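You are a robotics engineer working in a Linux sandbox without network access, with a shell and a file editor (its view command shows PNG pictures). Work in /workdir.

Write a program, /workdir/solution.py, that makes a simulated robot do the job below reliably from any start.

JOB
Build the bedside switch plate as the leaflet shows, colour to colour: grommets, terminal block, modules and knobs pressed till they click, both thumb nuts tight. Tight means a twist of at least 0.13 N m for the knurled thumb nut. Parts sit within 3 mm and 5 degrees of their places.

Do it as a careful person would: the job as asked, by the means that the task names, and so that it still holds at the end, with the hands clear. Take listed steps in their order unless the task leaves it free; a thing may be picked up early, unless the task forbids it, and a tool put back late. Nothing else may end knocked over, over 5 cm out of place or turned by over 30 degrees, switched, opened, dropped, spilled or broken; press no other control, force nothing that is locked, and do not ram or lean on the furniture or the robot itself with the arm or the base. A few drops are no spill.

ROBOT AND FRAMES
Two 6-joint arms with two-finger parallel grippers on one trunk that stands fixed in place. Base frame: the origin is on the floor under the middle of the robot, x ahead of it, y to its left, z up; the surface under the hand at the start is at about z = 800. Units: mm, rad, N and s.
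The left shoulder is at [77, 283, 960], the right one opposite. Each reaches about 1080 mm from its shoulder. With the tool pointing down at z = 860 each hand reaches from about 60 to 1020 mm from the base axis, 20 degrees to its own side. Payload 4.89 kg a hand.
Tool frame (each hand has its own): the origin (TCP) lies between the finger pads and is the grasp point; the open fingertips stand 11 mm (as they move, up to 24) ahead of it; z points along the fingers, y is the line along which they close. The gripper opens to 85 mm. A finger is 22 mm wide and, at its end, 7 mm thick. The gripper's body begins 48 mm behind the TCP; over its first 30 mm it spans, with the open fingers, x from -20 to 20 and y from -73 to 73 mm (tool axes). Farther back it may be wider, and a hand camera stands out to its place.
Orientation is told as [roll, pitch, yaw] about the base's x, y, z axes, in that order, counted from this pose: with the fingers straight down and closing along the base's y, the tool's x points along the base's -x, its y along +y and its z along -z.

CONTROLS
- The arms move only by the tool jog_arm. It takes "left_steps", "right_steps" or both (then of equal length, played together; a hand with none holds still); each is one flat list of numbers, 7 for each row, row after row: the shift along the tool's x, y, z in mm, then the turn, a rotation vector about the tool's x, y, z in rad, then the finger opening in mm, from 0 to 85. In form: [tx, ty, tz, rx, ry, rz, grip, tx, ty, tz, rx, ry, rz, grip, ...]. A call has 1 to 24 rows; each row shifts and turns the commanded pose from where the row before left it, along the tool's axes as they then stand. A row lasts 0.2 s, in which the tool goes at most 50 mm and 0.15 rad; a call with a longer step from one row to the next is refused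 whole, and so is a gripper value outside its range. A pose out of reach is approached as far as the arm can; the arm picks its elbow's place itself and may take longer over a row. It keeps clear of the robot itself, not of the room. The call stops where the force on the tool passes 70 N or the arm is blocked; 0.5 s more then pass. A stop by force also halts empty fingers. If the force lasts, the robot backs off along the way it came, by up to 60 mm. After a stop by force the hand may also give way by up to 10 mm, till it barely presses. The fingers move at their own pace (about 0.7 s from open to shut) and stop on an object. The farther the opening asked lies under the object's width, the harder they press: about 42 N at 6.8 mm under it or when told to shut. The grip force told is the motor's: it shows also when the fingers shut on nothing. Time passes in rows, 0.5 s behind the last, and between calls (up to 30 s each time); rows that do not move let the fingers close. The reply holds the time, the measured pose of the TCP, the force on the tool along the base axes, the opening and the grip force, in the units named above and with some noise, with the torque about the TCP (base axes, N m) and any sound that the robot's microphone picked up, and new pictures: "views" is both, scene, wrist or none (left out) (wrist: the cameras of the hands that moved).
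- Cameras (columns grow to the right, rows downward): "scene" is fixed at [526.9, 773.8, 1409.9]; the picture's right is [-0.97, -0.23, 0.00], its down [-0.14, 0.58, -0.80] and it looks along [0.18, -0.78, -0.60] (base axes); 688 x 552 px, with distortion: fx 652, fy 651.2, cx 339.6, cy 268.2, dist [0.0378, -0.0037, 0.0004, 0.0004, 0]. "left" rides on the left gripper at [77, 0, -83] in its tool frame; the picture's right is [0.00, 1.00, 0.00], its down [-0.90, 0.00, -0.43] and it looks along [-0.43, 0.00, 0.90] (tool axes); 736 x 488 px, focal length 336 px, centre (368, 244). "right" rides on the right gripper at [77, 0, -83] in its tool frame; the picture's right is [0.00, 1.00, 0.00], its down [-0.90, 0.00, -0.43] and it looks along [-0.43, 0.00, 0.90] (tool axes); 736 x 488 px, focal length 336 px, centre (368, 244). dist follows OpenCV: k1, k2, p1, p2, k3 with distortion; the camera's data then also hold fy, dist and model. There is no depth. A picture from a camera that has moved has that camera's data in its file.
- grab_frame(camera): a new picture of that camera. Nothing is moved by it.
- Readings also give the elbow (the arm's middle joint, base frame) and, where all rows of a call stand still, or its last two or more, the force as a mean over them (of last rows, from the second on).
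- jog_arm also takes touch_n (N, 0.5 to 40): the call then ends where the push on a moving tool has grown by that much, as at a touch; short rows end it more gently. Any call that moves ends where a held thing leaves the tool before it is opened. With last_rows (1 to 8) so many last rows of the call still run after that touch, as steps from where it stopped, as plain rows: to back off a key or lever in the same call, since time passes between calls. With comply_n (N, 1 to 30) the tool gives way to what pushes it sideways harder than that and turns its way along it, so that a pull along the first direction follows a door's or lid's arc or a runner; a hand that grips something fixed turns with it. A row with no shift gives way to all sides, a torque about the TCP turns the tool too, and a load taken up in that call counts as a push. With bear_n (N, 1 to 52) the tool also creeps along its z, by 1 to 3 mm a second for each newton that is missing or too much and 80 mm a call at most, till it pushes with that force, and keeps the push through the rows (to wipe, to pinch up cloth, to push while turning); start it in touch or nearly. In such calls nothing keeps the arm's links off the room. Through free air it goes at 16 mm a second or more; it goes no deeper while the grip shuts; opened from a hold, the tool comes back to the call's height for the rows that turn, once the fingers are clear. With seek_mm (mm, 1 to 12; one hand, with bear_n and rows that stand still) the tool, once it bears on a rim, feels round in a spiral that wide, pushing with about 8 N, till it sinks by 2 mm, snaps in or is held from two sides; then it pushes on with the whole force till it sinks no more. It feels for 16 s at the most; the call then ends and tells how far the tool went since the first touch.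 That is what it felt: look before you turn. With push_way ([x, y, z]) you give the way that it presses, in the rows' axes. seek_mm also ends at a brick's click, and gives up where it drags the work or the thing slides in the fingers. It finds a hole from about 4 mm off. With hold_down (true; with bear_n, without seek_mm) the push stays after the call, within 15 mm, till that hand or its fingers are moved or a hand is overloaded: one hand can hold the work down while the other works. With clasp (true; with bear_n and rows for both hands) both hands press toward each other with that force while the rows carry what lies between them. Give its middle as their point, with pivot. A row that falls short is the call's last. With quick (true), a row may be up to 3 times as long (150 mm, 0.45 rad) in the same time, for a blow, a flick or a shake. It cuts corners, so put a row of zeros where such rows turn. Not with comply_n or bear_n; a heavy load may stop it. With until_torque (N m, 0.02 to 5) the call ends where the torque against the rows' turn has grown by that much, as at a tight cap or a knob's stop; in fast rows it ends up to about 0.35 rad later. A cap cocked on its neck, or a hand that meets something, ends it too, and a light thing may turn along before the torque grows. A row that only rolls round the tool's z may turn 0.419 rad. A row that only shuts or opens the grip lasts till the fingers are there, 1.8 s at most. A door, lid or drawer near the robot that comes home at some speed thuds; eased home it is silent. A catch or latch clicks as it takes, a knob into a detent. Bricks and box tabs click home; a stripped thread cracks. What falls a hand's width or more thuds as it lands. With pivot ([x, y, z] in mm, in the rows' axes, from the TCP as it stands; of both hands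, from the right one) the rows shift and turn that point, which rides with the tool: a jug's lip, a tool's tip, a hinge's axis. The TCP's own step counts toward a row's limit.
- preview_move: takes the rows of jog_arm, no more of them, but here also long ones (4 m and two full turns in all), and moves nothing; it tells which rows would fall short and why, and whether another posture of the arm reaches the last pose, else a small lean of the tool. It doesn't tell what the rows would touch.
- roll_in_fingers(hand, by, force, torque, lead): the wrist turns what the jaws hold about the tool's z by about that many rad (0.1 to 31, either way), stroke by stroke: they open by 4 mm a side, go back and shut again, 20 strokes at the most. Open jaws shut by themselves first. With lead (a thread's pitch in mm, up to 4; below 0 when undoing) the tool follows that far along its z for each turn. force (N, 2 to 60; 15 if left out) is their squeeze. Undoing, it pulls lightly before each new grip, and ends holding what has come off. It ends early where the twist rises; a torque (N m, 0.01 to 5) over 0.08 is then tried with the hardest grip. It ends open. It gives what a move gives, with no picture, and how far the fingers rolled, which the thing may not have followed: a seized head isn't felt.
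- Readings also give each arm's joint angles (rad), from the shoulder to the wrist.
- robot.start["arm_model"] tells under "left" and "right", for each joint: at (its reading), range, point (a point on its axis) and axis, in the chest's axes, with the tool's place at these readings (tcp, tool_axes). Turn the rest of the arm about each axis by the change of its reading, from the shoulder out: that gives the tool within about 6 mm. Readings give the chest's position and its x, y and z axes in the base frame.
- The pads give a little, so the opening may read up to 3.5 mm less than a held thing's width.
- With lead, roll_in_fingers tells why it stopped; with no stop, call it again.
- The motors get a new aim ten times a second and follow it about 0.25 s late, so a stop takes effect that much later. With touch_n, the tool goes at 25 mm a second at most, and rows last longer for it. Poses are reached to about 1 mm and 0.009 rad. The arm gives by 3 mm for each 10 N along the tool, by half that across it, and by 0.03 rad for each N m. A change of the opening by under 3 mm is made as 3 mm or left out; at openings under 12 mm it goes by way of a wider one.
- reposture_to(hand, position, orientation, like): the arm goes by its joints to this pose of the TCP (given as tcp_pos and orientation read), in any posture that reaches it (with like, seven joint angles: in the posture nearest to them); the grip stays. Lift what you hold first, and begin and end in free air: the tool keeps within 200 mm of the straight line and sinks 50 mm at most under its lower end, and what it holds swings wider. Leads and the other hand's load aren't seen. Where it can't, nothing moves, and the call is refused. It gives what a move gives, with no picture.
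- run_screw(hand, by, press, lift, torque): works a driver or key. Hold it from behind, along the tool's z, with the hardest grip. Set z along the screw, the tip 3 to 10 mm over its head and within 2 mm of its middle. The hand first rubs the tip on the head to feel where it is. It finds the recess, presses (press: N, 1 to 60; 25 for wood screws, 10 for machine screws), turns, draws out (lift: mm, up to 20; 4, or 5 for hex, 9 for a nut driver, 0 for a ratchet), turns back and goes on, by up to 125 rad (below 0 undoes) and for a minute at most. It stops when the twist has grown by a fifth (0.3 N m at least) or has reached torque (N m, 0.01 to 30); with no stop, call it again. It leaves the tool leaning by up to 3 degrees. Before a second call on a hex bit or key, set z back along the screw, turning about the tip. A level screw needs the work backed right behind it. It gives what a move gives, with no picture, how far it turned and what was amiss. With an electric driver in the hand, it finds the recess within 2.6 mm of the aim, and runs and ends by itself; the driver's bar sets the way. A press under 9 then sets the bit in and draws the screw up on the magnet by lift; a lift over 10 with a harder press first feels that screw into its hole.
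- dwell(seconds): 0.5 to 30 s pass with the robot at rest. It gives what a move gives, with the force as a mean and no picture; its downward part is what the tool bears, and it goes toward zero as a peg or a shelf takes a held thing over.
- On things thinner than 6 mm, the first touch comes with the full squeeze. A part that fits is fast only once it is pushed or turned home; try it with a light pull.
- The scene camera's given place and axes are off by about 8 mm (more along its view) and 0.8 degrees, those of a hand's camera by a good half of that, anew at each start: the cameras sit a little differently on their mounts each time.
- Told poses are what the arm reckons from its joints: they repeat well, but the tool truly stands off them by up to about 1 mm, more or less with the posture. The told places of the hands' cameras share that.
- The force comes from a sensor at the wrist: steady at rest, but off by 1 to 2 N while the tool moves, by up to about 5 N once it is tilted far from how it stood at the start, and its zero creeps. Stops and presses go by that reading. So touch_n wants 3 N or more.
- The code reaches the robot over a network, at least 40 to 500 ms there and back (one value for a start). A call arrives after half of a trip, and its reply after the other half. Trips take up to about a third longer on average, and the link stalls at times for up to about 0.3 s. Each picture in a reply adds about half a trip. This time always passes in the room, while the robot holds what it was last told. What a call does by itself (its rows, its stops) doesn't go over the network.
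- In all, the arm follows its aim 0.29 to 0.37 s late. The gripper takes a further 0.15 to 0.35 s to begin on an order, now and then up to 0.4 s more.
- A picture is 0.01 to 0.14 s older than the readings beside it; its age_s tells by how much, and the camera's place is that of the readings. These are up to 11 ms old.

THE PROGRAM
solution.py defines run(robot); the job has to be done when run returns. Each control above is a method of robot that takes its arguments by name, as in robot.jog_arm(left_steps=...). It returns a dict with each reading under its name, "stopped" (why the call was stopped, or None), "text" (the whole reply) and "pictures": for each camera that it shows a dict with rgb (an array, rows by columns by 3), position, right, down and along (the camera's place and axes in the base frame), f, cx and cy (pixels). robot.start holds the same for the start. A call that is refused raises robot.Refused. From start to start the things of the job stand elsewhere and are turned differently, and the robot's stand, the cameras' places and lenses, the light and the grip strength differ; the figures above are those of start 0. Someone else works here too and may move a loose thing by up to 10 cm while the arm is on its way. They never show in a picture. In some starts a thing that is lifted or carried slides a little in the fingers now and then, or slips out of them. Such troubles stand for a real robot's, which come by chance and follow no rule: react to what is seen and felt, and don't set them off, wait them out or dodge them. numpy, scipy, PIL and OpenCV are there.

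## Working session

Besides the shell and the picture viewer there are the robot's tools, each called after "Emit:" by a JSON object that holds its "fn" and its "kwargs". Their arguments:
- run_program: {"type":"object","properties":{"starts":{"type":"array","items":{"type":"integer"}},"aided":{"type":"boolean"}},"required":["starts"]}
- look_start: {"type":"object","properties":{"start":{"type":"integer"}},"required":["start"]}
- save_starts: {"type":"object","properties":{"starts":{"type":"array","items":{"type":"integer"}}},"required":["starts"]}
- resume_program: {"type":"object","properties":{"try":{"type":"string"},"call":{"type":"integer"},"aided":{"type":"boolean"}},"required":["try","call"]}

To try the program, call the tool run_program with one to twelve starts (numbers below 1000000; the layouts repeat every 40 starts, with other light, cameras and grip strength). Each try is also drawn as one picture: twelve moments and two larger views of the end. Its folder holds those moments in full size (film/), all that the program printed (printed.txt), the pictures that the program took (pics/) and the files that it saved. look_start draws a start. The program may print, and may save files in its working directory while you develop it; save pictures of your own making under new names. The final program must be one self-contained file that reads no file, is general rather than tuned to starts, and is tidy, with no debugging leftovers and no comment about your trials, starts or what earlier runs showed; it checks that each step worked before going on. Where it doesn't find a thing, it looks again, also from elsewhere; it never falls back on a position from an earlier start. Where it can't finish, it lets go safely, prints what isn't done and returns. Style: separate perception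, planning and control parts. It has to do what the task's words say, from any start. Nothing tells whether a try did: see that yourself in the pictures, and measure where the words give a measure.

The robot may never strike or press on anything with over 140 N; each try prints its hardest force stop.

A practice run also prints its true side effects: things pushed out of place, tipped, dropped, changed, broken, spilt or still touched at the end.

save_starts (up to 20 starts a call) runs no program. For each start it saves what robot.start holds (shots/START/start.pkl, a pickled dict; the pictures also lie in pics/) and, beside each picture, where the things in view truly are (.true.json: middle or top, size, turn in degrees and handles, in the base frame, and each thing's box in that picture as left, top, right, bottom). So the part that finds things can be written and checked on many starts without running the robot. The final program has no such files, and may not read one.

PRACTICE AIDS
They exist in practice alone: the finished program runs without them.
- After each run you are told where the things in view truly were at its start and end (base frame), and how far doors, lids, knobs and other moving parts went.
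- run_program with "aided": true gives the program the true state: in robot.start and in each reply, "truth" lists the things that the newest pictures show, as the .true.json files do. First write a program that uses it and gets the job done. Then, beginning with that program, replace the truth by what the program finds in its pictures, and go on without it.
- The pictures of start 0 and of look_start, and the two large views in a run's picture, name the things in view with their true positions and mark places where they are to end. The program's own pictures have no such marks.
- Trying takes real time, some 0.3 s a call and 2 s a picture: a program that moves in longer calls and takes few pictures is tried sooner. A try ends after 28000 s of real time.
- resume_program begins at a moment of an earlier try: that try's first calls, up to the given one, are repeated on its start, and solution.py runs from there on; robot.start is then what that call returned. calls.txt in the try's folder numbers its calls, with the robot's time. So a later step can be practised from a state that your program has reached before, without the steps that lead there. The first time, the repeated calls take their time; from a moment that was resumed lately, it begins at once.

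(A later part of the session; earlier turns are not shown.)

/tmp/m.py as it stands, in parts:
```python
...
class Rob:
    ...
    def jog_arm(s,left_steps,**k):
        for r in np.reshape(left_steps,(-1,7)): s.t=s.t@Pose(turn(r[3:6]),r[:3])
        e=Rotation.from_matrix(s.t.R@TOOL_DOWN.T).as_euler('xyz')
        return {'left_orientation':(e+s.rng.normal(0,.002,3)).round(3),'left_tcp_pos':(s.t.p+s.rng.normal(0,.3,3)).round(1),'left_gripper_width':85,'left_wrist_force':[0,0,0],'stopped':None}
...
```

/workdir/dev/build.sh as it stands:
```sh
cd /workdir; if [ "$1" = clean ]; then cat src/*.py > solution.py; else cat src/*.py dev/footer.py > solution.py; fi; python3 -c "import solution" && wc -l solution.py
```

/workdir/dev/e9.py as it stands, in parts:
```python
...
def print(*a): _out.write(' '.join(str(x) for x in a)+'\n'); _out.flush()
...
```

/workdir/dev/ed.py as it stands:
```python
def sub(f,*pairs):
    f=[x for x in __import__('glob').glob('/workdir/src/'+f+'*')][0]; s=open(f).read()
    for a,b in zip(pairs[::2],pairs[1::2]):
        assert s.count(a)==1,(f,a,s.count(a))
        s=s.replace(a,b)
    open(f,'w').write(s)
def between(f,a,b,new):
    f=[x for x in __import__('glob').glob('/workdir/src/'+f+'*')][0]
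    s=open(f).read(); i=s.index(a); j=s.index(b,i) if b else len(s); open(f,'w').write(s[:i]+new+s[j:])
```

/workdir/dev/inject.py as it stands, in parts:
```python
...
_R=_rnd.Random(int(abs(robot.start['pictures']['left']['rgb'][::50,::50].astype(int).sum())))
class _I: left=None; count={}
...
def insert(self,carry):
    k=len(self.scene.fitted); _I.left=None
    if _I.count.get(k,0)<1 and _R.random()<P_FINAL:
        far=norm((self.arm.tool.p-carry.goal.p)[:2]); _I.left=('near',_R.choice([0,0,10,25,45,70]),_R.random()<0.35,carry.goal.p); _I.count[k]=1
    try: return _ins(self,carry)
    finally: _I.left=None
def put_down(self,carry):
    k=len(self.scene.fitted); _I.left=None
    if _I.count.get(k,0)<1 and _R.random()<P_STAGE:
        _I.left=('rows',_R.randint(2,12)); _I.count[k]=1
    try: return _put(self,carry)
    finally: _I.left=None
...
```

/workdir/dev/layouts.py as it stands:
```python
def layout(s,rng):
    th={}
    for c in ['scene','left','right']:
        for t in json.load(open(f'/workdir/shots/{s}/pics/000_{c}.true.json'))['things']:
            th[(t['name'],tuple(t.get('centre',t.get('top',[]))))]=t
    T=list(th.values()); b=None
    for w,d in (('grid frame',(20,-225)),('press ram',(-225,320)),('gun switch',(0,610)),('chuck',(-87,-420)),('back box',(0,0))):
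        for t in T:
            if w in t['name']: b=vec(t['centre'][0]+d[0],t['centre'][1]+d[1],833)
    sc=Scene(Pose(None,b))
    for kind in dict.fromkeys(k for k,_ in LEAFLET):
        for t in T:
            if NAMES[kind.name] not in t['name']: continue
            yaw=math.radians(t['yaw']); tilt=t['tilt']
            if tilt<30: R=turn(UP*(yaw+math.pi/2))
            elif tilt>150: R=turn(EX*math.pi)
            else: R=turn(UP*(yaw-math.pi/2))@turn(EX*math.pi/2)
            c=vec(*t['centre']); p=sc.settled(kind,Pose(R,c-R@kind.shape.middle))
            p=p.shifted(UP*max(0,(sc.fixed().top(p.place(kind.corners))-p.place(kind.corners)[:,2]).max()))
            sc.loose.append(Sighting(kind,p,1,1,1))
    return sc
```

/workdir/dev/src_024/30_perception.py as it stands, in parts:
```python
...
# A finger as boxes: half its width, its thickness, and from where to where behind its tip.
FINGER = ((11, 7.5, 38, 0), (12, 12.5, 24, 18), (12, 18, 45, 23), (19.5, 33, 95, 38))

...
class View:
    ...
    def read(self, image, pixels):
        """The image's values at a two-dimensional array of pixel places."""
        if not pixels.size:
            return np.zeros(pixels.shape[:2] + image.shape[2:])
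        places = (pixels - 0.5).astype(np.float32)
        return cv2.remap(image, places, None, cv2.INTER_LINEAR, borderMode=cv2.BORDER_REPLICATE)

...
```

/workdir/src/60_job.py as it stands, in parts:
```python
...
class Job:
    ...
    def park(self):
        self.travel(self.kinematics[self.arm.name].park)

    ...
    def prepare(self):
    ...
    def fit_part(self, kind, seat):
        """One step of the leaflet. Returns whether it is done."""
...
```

Emit:
{"fn": "resume_program", "kwargs": {"try": "024_start50", "call": 278, "aided": true}}

```text
start 50: the program ran to its end; ended at 688 s after 28 calls; force stops 0; side effects: none; picture: runs/025_start50/film.png
truly, at the start (base frame, mm): grey grid frame middle [780.0, 365.0, 816.0], turned -90.0 degrees; brass faceplate middle [875.0, 365.0, 824.0], turned -90.0 degrees; rubber cable grommet middle [729.0, 275.0, 820.0], turned -100.0 degrees; rubber cable grommet middle [717.0, 101.0, 820.0], turned 56.0 degrees; earth terminal block middle [710.0, 405.0, 819.0], turned -90.0 degrees; rocker switch module middle [904.0, -88.0, 824.0], turned -172.0 degrees; red dimmer module middle [893.0, 73.0, 824.0], turned -108.0 degrees; blue dimmer module middle [816.0, -204.0, 824.0], turned -140.0 degrees; charger module middle [904.0, 2.0, 824.0], turned -62.0 degrees; knurled thumb nut middle [709.0, 59.0, 819.0], turned -74.0 degrees; red dimmer knob middle [787.0, -128.0, 820.0], turned -130.0 degrees; knurled thumb nut middle [729.0, -178.0, 819.0], turned -62.0 degrees; blue dimmer knob middle [712.0, -61.0, 820.0], turned 76.0 degrees; mounted steel back box middle [800.0, 140.0, 851.0], turned -90.0 degrees; drill driver chuck middle [887.0, 560.0, 1007.0], turned to -0.0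 degrees (shut 0.0, open 360.0); switch kit board middle [810.0, 140.0, 810.0], turned -90.0 degrees
truly, at the end (base frame, mm): grey grid frame middle [780.0, 365.0, 816.0], turned -90.0 degrees; brass faceplate middle [879.0, 368.0, 824.0], turned -89.0 degrees; rubber cable grommet middle [797.0, 141.0, 843.0], turned 175.0 degrees; rubber cable grommet middle [800.0, 181.0, 841.0], turned -30.0 degrees; earth terminal block middle [710.0, 405.0, 819.0], turned -90.0 degrees; rocker switch module middle [904.0, -88.0, 824.0], turned -172.0 degrees; red dimmer module middle [893.0, 73.0, 824.0], turned -108.0 degrees; blue dimmer module middle [816.0, -204.0, 824.0], turned -140.0 degrees; charger module middle [904.0, 2.0, 824.0], turned -62.0 degrees; knurled thumb nut middle [709.0, 59.0, 819.0], turned -74.0 degrees; red dimmer knob middle [787.0, -128.0, 820.0], turned -130.0 degrees; knurled thumb nut middle [729.0, -178.0, 819.0], turned -62.0 degrees; blue dimmer knob middle [712.0, -61.0, 820.0], turned 76.0 degrees; mounted steel back box middle [800.0, 141.0, 851.0], turned -90.0 degrees; switch kit board middle [810.0, 140.0, 810.0], turned -90.0 degrees; bedside switch plate leaflet middle [1081.0, 121.0, 933.0], turned -89.0 degrees
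truly, parts that move: drill driver chuck turns from 0 (shut) to 360 (open) degrees: -0 at the start, -0 to -0 on the way, -0 at the end; drill driver trigger slides from 0 (shut) to 8 (open) mm: -0 at the start, -0 to -0 on the way, -0 at the end; drill driver battery release button slides from 0 (shut) to 4 (open) mm: -0 at the start, -0 to -0 on the way, -0 at the end; arbor press ram slides from 0 (shut) to 40 (open) mm: -0 at the start, -0 to -0 on the way, -0 at the end; fluted dowel slides from 0 (shut) to 25 (open) mm: 0 at the start, 0 to 0 on the way, 0 at the end; glue gun trigger slides from 0 (shut) to 12 (open) mm: -0 at the start, -0 to -0 on the way, -0 at the end; laser level switch turns from -8 (shut) to 8 (open) degrees: -8 at the start, -8 to -8 on the way, -8 at the end; drill driver direction switch slides from 0 (shut) to 8 (open) mm: 0 at the start, 0 to 0 on the way, 0 at the end
[798.1, 144.1, 902.0]
26 0 0 [798.6, 143.9, 876.2] 26.4 True [0.0, -0.1, 1.4] then [798.7, 143.9, 876.2] [0.0, 0.2, 4.4] [-0.02, 0.16, -0.01]
22 0 0 [798.6, 144.0, 876.3] 22.3 True [-0.2, -0.2, 0.7] then [798.7, 144.0, 876.3] [-0.1, 0.0, 3.7] [0.01, 0.17, 0.0]
30 0 0 [798.4, 143.8, 879.8] 30.5 True [-0.4, -0.2, -0.4] then [798.4, 143.6, 878.2] [-0.2, 0.0, 0.0] [-0.02, -0.04, 0.0]
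26 2 0 [800.6, 143.0, 876.1] 26.4 True [0.3, -0.3, 1.2] then [800.6, 143.0, 876.0] [-0.8, 0.0, 4.0] [0.06, -0.03, 0.01]
26 -2 0 [796.7, 143.5, 876.4] 26.4 True [0.1, -0.5, 0.8] then [796.8, 143.5, 876.4] [-0.3, 0.0, 3.8] [0.03, 0.13, 0.01]
26 0 -35 [795.6, 108.6, 879.8] 26.4 True [0.2, -0.1, 0.3] then [795.8, 108.5, 878.3] [-0.4, -0.4, 0.1] [0.04, -0.04, 0.0]
0 0 -35 [795.9, 108.4, 862.1] 0.0 False [-0.9, 0.0, 4.1] then [795.9, 108.4, 862.1] [-0.9, 0.0, 4.1] [0.03, 0.07, 0.0]
```

```bash
cd /workdir; cat > solution.py <<'EOF'
import numpy as np
def run(robot):
    def go(rows,**o):
        r=robot.jog_arm(left_steps=[float(v) for row in rows for v in row],**o); return r
    w=12
    r=go([[0,0,0,0,0,-0.078,w]]+[[0,0,0,0,0,0,w]]*6); print(r['left_orientation'])
    if abs(r['left_orientation'][2]+1.571)>0.05: r=go([[0,0,0,0,0,0.078,w]]*2+[[0,0,0,0,0,0,w]]); print(r['left_orientation'])
    r=go([[-38,0,12,0,0,0,w]]); top=r['left_tcp_pos'][2]; print(r['left_tcp_pos'],r['left_gripper_width'])
    for side in (1,-1):
      for t in (8,9.5,11,12.5,14,16,18):
        x=800+side*(25-6-t)
        for _ in range(2): r=go([[0,x-r['left_tcp_pos'][0],0,0,0,0,w]])
        x0=r['left_tcp_pos'][0]
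        r=go([[0,0,1.5,0,0,0,w]]*18,touch_n=4)
        print(side,t,x0,r['left_tcp_pos'],bool(r['stopped']),r['left_wrist_force'],'behind tip %.1f'%(858-(r['left_tcp_pos'][2]-24.1)))
        r=go([[0,0,-(top-r['left_tcp_pos'][2]),0,0,0,w]])
EOF
```

```text
(no output)
```

Emit:
{"fn": "resume_program", "kwargs": {"try": "024_start50", "call": 278, "aided": true}}

```text
start 50: the program ran to its end; ended at 736 s after 58 calls; force stops 0; side effects: none; picture: runs/026_start50/film.png
truly, at the start (base frame, mm): grey grid frame middle [780.0, 365.0, 816.0], turned -90.0 degrees; brass faceplate middle [875.0, 365.0, 824.0], turned -90.0 degrees; rubber cable grommet middle [729.0, 275.0, 820.0], turned -100.0 degrees; rubber cable grommet middle [717.0, 101.0, 820.0], turned 56.0 degrees; earth terminal block middle [710.0, 405.0, 819.0], turned -90.0 degrees; rocker switch module middle [904.0, -88.0, 824.0], turned -172.0 degrees; red dimmer module middle [893.0, 73.0, 824.0], turned -108.0 degrees; blue dimmer module middle [816.0, -204.0, 824.0], turned -140.0 degrees; charger module middle [904.0, 2.0, 824.0], turned -62.0 degrees; knurled thumb nut middle [709.0, 59.0, 819.0], turned -74.0 degrees; red dimmer knob middle [787.0, -128.0, 820.0], turned -130.0 degrees; knurled thumb nut middle [729.0, -178.0, 819.0], turned -62.0 degrees; blue dimmer knob middle [712.0, -61.0, 820.0], turned 76.0 degrees; mounted steel back box middle [800.0, 140.0, 851.0], turned -90.0 degrees; drill driver chuck middle [887.0, 560.0, 1007.0], turned to -0.0 degrees (shut 0.0, open 360.0); switch kit board middle [810.0, 140.0, 810.0], turned -90.0 degrees
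truly, at the end (base frame, mm): grey grid frame middle [780.0, 365.0, 816.0], turned -90.0 degrees; rubber cable grommet middle [797.0, 142.0, 843.0], turned 176.0 degrees; rubber cable grommet middle [801.0, 181.0, 841.0], turned -30.0 degrees; earth terminal block middle [710.0, 405.0, 819.0], turned -90.0 degrees; rocker switch module middle [904.0, -88.0, 824.0], turned -172.0 degrees; red dimmer module middle [893.0, 73.0, 824.0], turned -108.0 degrees; blue dimmer module middle [816.0, -204.0, 824.0], turned -140.0 degrees; charger module middle [904.0, 2.0, 824.0], turned -62.0 degrees; knurled thumb nut middle [709.0, 59.0, 819.0], turned -74.0 degrees; red dimmer knob middle [787.0, -128.0, 820.0], turned -130.0 degrees; knurled thumb nut middle [729.0, -178.0, 819.0], turned -62.0 degrees; blue dimmer knob middle [712.0, -61.0, 820.0], turned 76.0 degrees; mounted steel back box middle [801.0, 141.0, 851.0], turned -90.0 degrees; switch kit board middle [810.0, 140.0, 810.0], turned -90.0 degrees; bedside switch plate leaflet middle [1081.0, 121.0, 933.0], turned -89.0 degrees; fluted dowel middle [1025.0, -180.0, 882.0], slid to 0.0 (shut 0.0, open 25.0)
truly, parts that move: drill driver chuck turns from 0 (shut) to 360 (open) degrees: -0 at the start, -0 to -0 on the way, -0 at the end; fluted dowel slides from 0 (shut) to 25 (open) mm: 0 at the start, 0 to 0 on the way, 0 at the end
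[0.002, 0.0, -1.574]
[798.5, 105.8, 890.1] 11.5
1 8 811.5 [811.4, 105.6, 876.8] True [-0.3, 0.1, 0.8] behind tip 5.3
1 9.5 809.8 [809.8, 105.2, 876.5] True [0.1, 0.3, 1.1] behind tip 5.6
1 11 808.4 [807.7, 105.4, 873.8] True [-1.1, -0.2, 0.3] behind tip 8.3
1 12.5 807.0 [806.6, 105.9, 863.2] False [-0.3, -0.2, 0.3] behind tip 18.9
1 14 804.7 [805.5, 105.8, 863.2] False [0.4, -0.4, 0.3] behind tip 18.9
1 16 803.0 [803.2, 105.1, 862.9] False [-0.2, -0.4, 0.5] behind tip 19.2
1 18 801.4 [801.1, 105.7, 863.5] False [-0.1, 0.0, 0.5] behind tip 18.6
-1 8 789.1 [789.1, 105.9, 877.0] True [0.2, -0.1, 1.2] behind tip 5.1
-1 9.5 790.9 [791.2, 105.5, 876.8] True [-0.2, -0.2, 1.3] behind tip 5.3
-1 11 791.9 [792.2, 105.2, 876.7] True [-0.2, -0.1, 1.1] behind tip 5.4
-1 12.5 793.3 [794.5, 105.9, 873.4] True [-0.4, -0.3, 0.7] behind tip 8.7
-1 14 794.7 [795.2, 105.6, 863.9] False [-0.1, -0.1, 0.8] behind tip 18.2
-1 16 797.3 [797.6, 105.7, 863.0] False [-0.1, -0.1, 0.5] behind tip 19.1
-1 18 799.6 [799.9, 105.5, 863.2] False [-0.2, -0.3, 0.7] behind tip 18.9
```

```bash
cd /workdir; cat > solution.py <<'EOF'
import numpy as np
def run(robot):
    def go(rows,**o):
        r=robot.jog_arm(left_steps=[float(v) for row in rows for v in row],**o); return r
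    w=0
    r=go([[0,0,-25,0,0,-0.078,w]]+[[0,0,0,0,0,-0.131,w]]*12); print(r['left_orientation'],r['left_tcp_pos'])
    r=go([[0,106-r['left_tcp_pos'][1],0,0,0,0,w]]); r=go([[0,0,37,0,0,0,w]]); top=r['left_tcp_pos'][2]; print(r['left_tcp_pos'],r['left_gripper_width'])
    for side in (1,-1):
      for t in (10.5,11.7,12.7,13.7,15,17):
        x=800.3+side*(25-t)
        for _ in range(2): r=go([[r['left_tcp_pos'][0]-x,0,0,0,0,0,w]])
        x0=r['left_tcp_pos'][0]
        r=go([[0,0,1.5,0,0,0,w]]*18,touch_n=4)
        print(side,t,x0,r['left_tcp_pos'],bool(r['stopped']),r['left_wrist_force'],'behind tip %.1f'%(858-(r['left_tcp_pos'][2]-24.1)))
        r=go([[0,0,-(top-r['left_tcp_pos'][2]),0,0,0,w]])
EOF
```

```text
(no output)
```

Emit:
{"fn": "resume_program", "kwargs": {"try": "024_start50", "call": 278, "aided": true}}

```text
start 50: the program ran to its end; ended at 728 s after 51 calls; force stops 0; side effects: none; picture: runs/027_start50/film.png
truly, at the start (base frame, mm): grey grid frame middle [780.0, 365.0, 816.0], turned -90.0 degrees; brass faceplate middle [875.0, 365.0, 824.0], turned -90.0 degrees; rubber cable grommet middle [729.0, 275.0, 820.0], turned -100.0 degrees; rubber cable grommet middle [717.0, 101.0, 820.0], turned 56.0 degrees; earth terminal block middle [710.0, 405.0, 819.0], turned -90.0 degrees; rocker switch module middle [904.0, -88.0, 824.0], turned -172.0 degrees; red dimmer module middle [893.0, 73.0, 824.0], turned -108.0 degrees; blue dimmer module middle [816.0, -204.0, 824.0], turned -140.0 degrees; charger module middle [904.0, 2.0, 824.0], turned -62.0 degrees; knurled thumb nut middle [709.0, 59.0, 819.0], turned -74.0 degrees; red dimmer knob middle [787.0, -128.0, 820.0], turned -130.0 degrees; knurled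 thumb nut middle [729.0, -178.0, 819.0], turned -62.0 degrees; blue dimmer knob middle [712.0, -61.0, 820.0], turned 76.0 degrees; mounted steel back box middle [800.0, 140.0, 851.0], turned -90.0 degrees; drill driver chuck middle [887.0, 560.0, 1007.0], turned to -0.0 degrees (shut 0.0, open 360.0); switch kit board middle [810.0, 140.0, 810.0], turned -90.0 degrees
truly, at the end (base frame, mm): grey grid frame middle [780.0, 365.0, 816.0], turned -90.0 degrees; rubber cable grommet middle [798.0, 142.0, 843.0], turned 176.0 degrees; rubber cable grommet middle [801.0, 181.0, 841.0], turned -30.0 degrees; earth terminal block middle [710.0, 405.0, 819.0], turned -90.0 degrees; rocker switch module middle [904.0, -88.0, 824.0], turned -172.0 degrees; red dimmer module middle [893.0, 73.0, 824.0], turned -108.0 degrees; blue dimmer module middle [816.0, -204.0, 824.0], turned -140.0 degrees; charger module middle [904.0, 2.0, 824.0], turned -62.0 degrees; knurled thumb nut middle [709.0, 59.0, 819.0], turned -74.0 degrees; red dimmer knob middle [787.0, -128.0, 820.0], turned -130.0 degrees; knurled thumb nut middle [729.0, -178.0, 819.0], turned -62.0 degrees; blue dimmer knob middle [712.0, -61.0, 820.0], turned 76.0 degrees; mounted steel back box middle [801.0, 141.0, 851.0], turned -90.0 degrees; switch kit board middle [810.0, 140.0, 810.0], turned -90.0 degrees; bedside switch plate leaflet middle [1081.0, 121.0, 933.0], turned -89.0 degrees; fluted dowel middle [1025.0, -180.0, 882.0], slid to 0.0 (shut 0.0, open 25.0)
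truly, parts that move: drill driver chuck turns from 0 (shut) to 360 (open) degrees: -0 at the start, -0 to -0 on the way, -0 at the end; fluted dowel slides from 0 (shut) to 25 (open) mm: 0 at the start, 0 to 0 on the way, 0 at the end
[0.004, 0.0, -0.004] [798.4, 143.3, 927.6]
[798.6, 106.1, 890.3] 0.0
1 10.5 814.5 [815.3, 106.2, 864.5] True [0.3, -0.2, 0.2] behind tip 17.6
1 11.7 814.0 [814.1, 106.5, 865.4] True [0.2, 0.5, 0.6] behind tip 16.7
1 12.7 812.4 [812.3, 106.7, 865.2] False [-0.6, 1.0, 3.4] behind tip 16.9
1 13.7 811.1 [811.4, 106.7, 865.8] True [-0.2, 1.0, 0.3] behind tip 16.3
1 15 810.1 [810.2, 106.7, 865.4] True [0.0, 1.0, 0.6] behind tip 16.7
1 17 808.5 [808.4, 106.5, 865.7] True [0.0, 0.5, 0.8] behind tip 16.4
-1 10.5 786.1 [785.9, 106.6, 882.2] True [-0.1, -0.2, 1.2] behind tip -0.1
-1 11.7 786.4 [786.6, 106.0, 882.3] True [-0.3, -0.1, 1.5] behind tip -0.2
-1 12.7 787.3 [787.8, 106.5, 864.5] False [-1.0, 0.4, 2.6] behind tip 17.6
-1 13.7 789.3 [789.1, 106.5, 865.5] True [-0.4, 0.5, 0.8] behind tip 16.6
-1 15 789.8 [790.1, 106.6, 865.7] True [-0.5, 0.5, 0.7] behind tip 16.4
-1 17 792.8 [792.7, 106.9, 865.1] True [-0.4, 0.6, 0.5] behind tip 17.0
```

```bash
cd /workdir; python3 - <<'EOF'
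exec(open('/workdir/dev/ed.py').read())
sub('30','FINGER = ((11, 7.5, 38, 0), (12, 12.5, 24, 18),','FINGER = ((11, 7.5, 6, 0), (11.5, 12, 24, 5),')
EOF
cat /tmp/run13.sh; cat dev/t13.py; bash dev/build.sh
```

```text
cd /workdir; (timeout 560 python3 dev/t13.py $(seq 0 2 38) > /tmp/a.txt 2>&1 &) ; timeout 560 python3 dev/t13.py $(seq 1 2 39) > /tmp/b.txt 2>&1; while pgrep -f dev/t13.py >/dev/null; do sleep 1; done; sort -n /tmp/a.txt /tmp/b.txt | sed 's/gro.:L //g; s/ter.:L //; s/gri.:L //'
exec(open('/workdir/dev/lib.py').read()); exec(open('/workdir/dev/layouts.py').read())
st=pickle.load(open('/workdir/shots/0/start.pkl','rb'))
K={h:Kinematics(st['arm_model'][h],vec(*st['chest position'])) for h in ('left','right')}
for s in map(int,sys.argv[1:]):
    rng=np.random.default_rng(s)
    sc=layout(s,rng); pl=Planner(sc,K); arm='left'; out=[]; t0=time.time(); tm=0
    for kind,seat in LEAFLET:
        si=[x for x in sc.loose if x.kind is kind][0]; o=kind.name.split()[0][:3]+kind.name.split()[-1][0]+':'
        for i in range(7):
            t1=time.time(); c=pl.plan(si,seat,arm); tm=max(tm,time.time()-t1)
            if c is None:
                sl=pl.slide(si,arm)
                if sl is None: o+='FAIL'; break
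                o+='S%s(%.0f,%.0f) '%(sl[0][0],*sl[2][:2]); si.pose=si.pose.shifted(sl[2]*.8); continue
            arm=c.arm; a,b=si.pose@c.grip,c.goal@c.grip
            o+='%s%.0f/%.0f%s '%(arm[0].upper(),math.degrees(angle_between(a.z,-UP)),math.degrees(angle_between(b.z,-UP)),('t' if c.opening-c.width<10 else '')+('w' if c.width==WEB else ''))
            si.pose=c.goal
            if c.final: break
        sc.loose.remove(si); sc.fitted.append((kind,seat)); out.append(o)
    print(s,sc.box.p[:2],'%.0fs max %.1f'%(time.time()-t0,tm),''.join(out).replace('0/0',''),flush=True)
2068 solution.py
```

```bash
cd /workdir; export OMP_NUM_THREADS=1; bash /tmp/run13.sh | cut -c1-230
```

```text
0 [750.  90.] 6s max 1.2 rocs:R30/60 R redd:L L53/38 L blud:L53/38 L chac:L L38/53 L facf:L thun:L L30/60 L thun:L redk:L bluk:R 
1 [850.  40.] 8s max 1.3 grog:L8/8 rocs:R53/38 L8/8 redd:L8/8 L38/53 L blud:R R30/60 R8/8 chac:R38/53 R8/8 facf:L thun:L L53/38 L thun:R redk:R R30/60 L bluk:R8/8 
2 [700.  40.] 4s max 0.9 rocs:L45/45 R redd:R R30/60 R blud:R53/38 R chac:R38/53 R facf:L thun:R thun:R redk:R bluk:R 
3 [750. -10.] 4s max 0.9 rocs:R45/45 R redd:L L30/60 L blud:R53/38 R chac:R38/53 R facf:L8/8 thun:R thun:R redk:R bluk:R 
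4 [850. -60.] 6s max 1.8 grog:R grog:R R grif:R23/23tw rocs:R53/38 R redd:R30/60 R blud:R45/45 R chac:R8/8 R53/38 R facf:L8/8 thun:R8/8 thun:R redk:R bluk:R 
5 [750. -10.] 4s max 1.1 rocs:R53/38 R redd:R45/45 R blud:R R45/45 R chac:R R45/45 R facf:L thun:R thun:R redk:R bluk:R 
6 [800.  90.] 8s max 1.1 rocs:R15/15 R45/45 L redd:L8/8 L45/45 L blud:R R45/45 L chac:R8/8 R45/45 R facf:L8/8 thun:R L thun:R redk:R8/8 bluk:R60/30 R53/38 R 
7 [800. -10.] 4s max 0.7 rocs:R R45/45 R redd:R53/38 R blud:R R45/45 R chac:R53/38 R facf:L thun:R thun:R redk:R bluk:R 
8 [700.  40.] 9s max 2.0 rocs:L45/45 R redd:R R38/53 R blud:R15/15t R38/53 R chac:R8/8t L53/38 L facf:L8/8 thun:L thun:L53/38 R53/38 R redk:R bluk:R 
9 [850. 140.] 13s max 2.1 rocs:R15/15 L30/60 L redd:Sl(-50,0) L8/8 L53/38 L blud:R R45/45 L chac:Sl(-49,49) L8/8t L53/38 L facf:L thun:L thun:L53/38 L45/45 L redk:L8/8 bluk:L 
10 [800. 140.] 6s max 1.2 rocs:R8/8 R38/53 L redd:L53/38 L blud:R L45/45 L chac:L45/45t L facf:L thun:L thun:L redk:L8/8 bluk:L 
11 [750. -10.] 7s max 1.8 rocs:R R30/60 R redd:R45/45 R blud:R45/45 R chac:R L53/38 L facf:L thun:L thun:R redk:R bluk:R 
12 [800.  90.] 5s max 1.2 rocs:R L53/38 L8/8 redd:L8/8 L53/38 L blud:L53/38 R8/8 chac:L30/60 L facf:L thun:L thun:L redk:L bluk:L 
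13 [850.  40.] 8s max 1.4 grog:L8/8 rocs:R R45/45 L8/8 redd:R15/15 R53/38 L blud:R8/8 R30/60 R8/8 chac:L23/23 L53/38 L8/8 facf:L thun:L thun:R redk:R L bluk:R8/8 
14 [800.  40.] 7s max 0.8 rocs:R R45/45 L redd:R30/60t R blud:R R53/38 R chac:L30/60 L facf:L thun:L thun:L53/38 R30/60 R redk:R bluk:R60/30 R53/38 R 
15 [900.  90.] 13s max 1.4 grog:L15/15 terb:L8/8 rocs:Sr(-57,57) R38/38 R53/38 L redd:R R45/45 L8/8 blud:R8/8 R38/53 L15/15 chac:R38/53 L15/15 facf:L30/30w L thun:L thun:R15/15 redk:L8/8 bluk:R8/7 R L53/38 L15/15 
16 [700. -10.] 7s max 1.9 rocs:L53/38 L redd:R R45/45 R blud:R chac:R30/30 R53/38 R facf:L thun:R thun:R redk:R bluk:R R53/38 R 
17 [700.  40.] 3s max 0.6 rocs:L53/38 L redd:L blud:R30/60 R chac:R30/60t R facf:L thun:R thun:R redk:R bluk:R 
18 [850. -10.] 7s max 1.3 grog:R terb:L8/8 rocs:L53/38 L redd:R23/23 R53/38 R8/8 blud:R R53/38 R chac:R R53/38 R facf:L thun:R L8/8 thun:R redk:R8/8 bluk:R 
19 [700. 140.] 5s max 1.6 rocs:L53/38 L redd:L45/45t L blud:R53/38 R chac:L L53/38 L facf:Lt thun:L thun:L redk:L bluk:L 
20 [800.  40.] 4s max 1.0 rocs:R53/38 L redd:L8/8 L45/45 L blud:R30/60 R chac:R30/60 R facf:L thun:R8/8 thun:R redk:R bluk:R 
21 [750.  90.] 19s max 12.2 terb:Lt rocs:R53/38 R redd:R R53/38 R blud:R L53/38 L chac:L L53/38 L facf:L thun:Sr(-28,11) R8/8 thun:R redk:R bluk:R 
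22 [850.  40.] 8s max 1.3 grog:L8/8 rocs:R30/60 L redd:R R45/45 L blud:R8/8 R30/60 L chac:L23/23 L38/53 L8/8 facf:L thun:L thun:R redk:R L8/8 bluk:L60/30 R30/60 R8/8 
23 [750.  40.] 6s max 0.8 rocs:R R45/45 R redd:R R53/38 R blud:R30/60 R chac:R30/60 R facf:L thun:R thun:R redk:Rt L53/38 L bluk:L 
24 [750.  90.] 9s max 2.5 rocs:Sr(-40,0) R L53/38 L redd:L L45/45 L blud:R R45/45t R chac:R30/60 R facf:L thun:R8/8 thun:R redk:R bluk:Rt R45/45 R 
25 [800. -10.] 7s max 1.1 rocs:R R38/53 R redd:R8/8 L38/53 L blud:R R45/45 R chac:R R30/60 R facf:L8/8 thun:L thun:R redk:R bluk:R 
26 [800. 140.] 5s max 1.0 rocs:R L45/45 L redd:L53/38 L blud:L53/38 L chac:L L45/45 L facf:L thun:L thun:L redk:L bluk:L 
27 [800. -10.] 4s max 0.9 rocs:R38/53 R redd:R53/38 R blud:R53/38 R chac:L30/30 L30/60 L facf:L thun:L thun:R redk:R bluk:R 
28 [700.  40.] 6s max 2.1 terb:L8/8 rocs:R R53/38 R redd:R38/53 R blud:R R53/38 R chac:R45/45 R facf:L thun:R thun:R redk:R bluk:R 
29 [700.  90.] 9s max 1.4 rocs:R53/38t R redd:R L53/38 L blud:R L53/38 L chac:L L45/45 L facf:L thun:L thun:L L53/38 L redk:L38/38t L45/45 L bluk:L 
30 [750.  90.] 8s max 2.6 rocs:L8/8 L45/45 L redd:L8/8t L30/60 L blud:R53/38 R chac:R R53/38 R facf:L thun:R8/8 thun:R redk:R bluk:R 
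31 [850. -60.] 8s max 1.8 grog:R grog:R8/8 terb:R grif:R23/23tw rocs:R53/38 R redd:R38/53 R blud:R R53/38 R chac:R R53/38 R facf:L8/8 thun:R8/8 thun:R redk:R bluk:R15/15t R38/53 R 
32 [800.  90.] 4s max 0.9 rocs:R R45/45 L redd:R53/38t L blud:R30/30t R45/45 L chac:L53/38 L facf:L thun:L thun:L redk:L bluk:R 
33 [750.  90.] 5s max 0.9 rocs:R R45/45 R redd:Lt L53/38 L blud:R R53/38 R chac:L45/45t L facf:L thun:L thun:L redk:L bluk:R 
34 [800. -10.] 6s max 1.8 rocs:R38/53 R redd:L30/60 L blud:R R45/45 R chac:Rt R53/38 R facf:L thun:L thun:L redk:L bluk:R 
35 [800.  40.] 5s max 0.8 rocs:R23/23t R45/45 L redd:L53/38 L blud:R R53/38 R chac:L30/60t L facf:L thun:R8/8 thun:R redk:R bluk:R 
36 [600. 140.] 27s max 19.9 rocs:L L38/53 L redd:L L45/45 L blud:L53/38 L chac:L L30/60 L facf:L thun:Sr(-30,0) R thun:R redk:R bluk:R 
37 [800.  90.] 6s max 1.3 rocs:R15/15t R53/38 L redd:L blud:R R30/60 L chac:L38/53 L facf:L thun:L L30/60 L thun:L redk:R8/8 bluk:R 
38 [850.  40.] 8s max 1.4 grog:L8/8 rocs:R R45/45 L redd:R L blud:R53/38t L chac:R30/30 R53/38 L8/8 facf:L thun:R L thun:R redk:R L bluk:R8/8 
39 [800. 140.] 5s max 0.8 rocs:R8/8 R30/60 L redd:L8/8 R45/45 L blud:R38/53 L chac:L L45/45 L facf:L thun:L thun:L redk:L bluk:L 
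```

```bash
cd /workdir; python3 - <<'EOF'
s=open('dev/inject.py').read()
s=s.replace("if _I.count.get(k,0)<1 and _R.random()<P_FINAL:","if _I.count.get(k,0)<DROPS and _R.random()<P_FINAL:").replace("_R.choice([0,0,10,25,45,70]),_R.random()<0.35,carry.goal.p); _I.count[k]=1","_R.choice([0,10,20,30,45,60,80,110]),_R.random()<0.12,carry.goal.p); _I.count[k]=_I.count.get(k,0)+1")
s=s.replace("if _I.count.get(k,0)<1 and _R.random()<P_STAGE:","if _I.count.get(k,0)<DROPS and _R.random()<P_STAGE:").replace("_R.randint(2,12)); _I.count[k]=1","_R.randint(2,12)); _I.count[k]=_I.count.get(k,0)+1")
open('dev/inject.py','w').write(s)
open('dev/frameonly.py','w').write('''
def _run(self):
    self.prepare(); print('frame',self.fit_part(*LEAFLET[3])); self.park()
Job.run=_run
''')
EOF
(echo "P_FINAL,P_STAGE,DROPS=1,0,3"; cat dev/inject.py dev/frameonly.py) > dev/hook.py; bash dev/build.sh
```

```text
2068 solution.py
```

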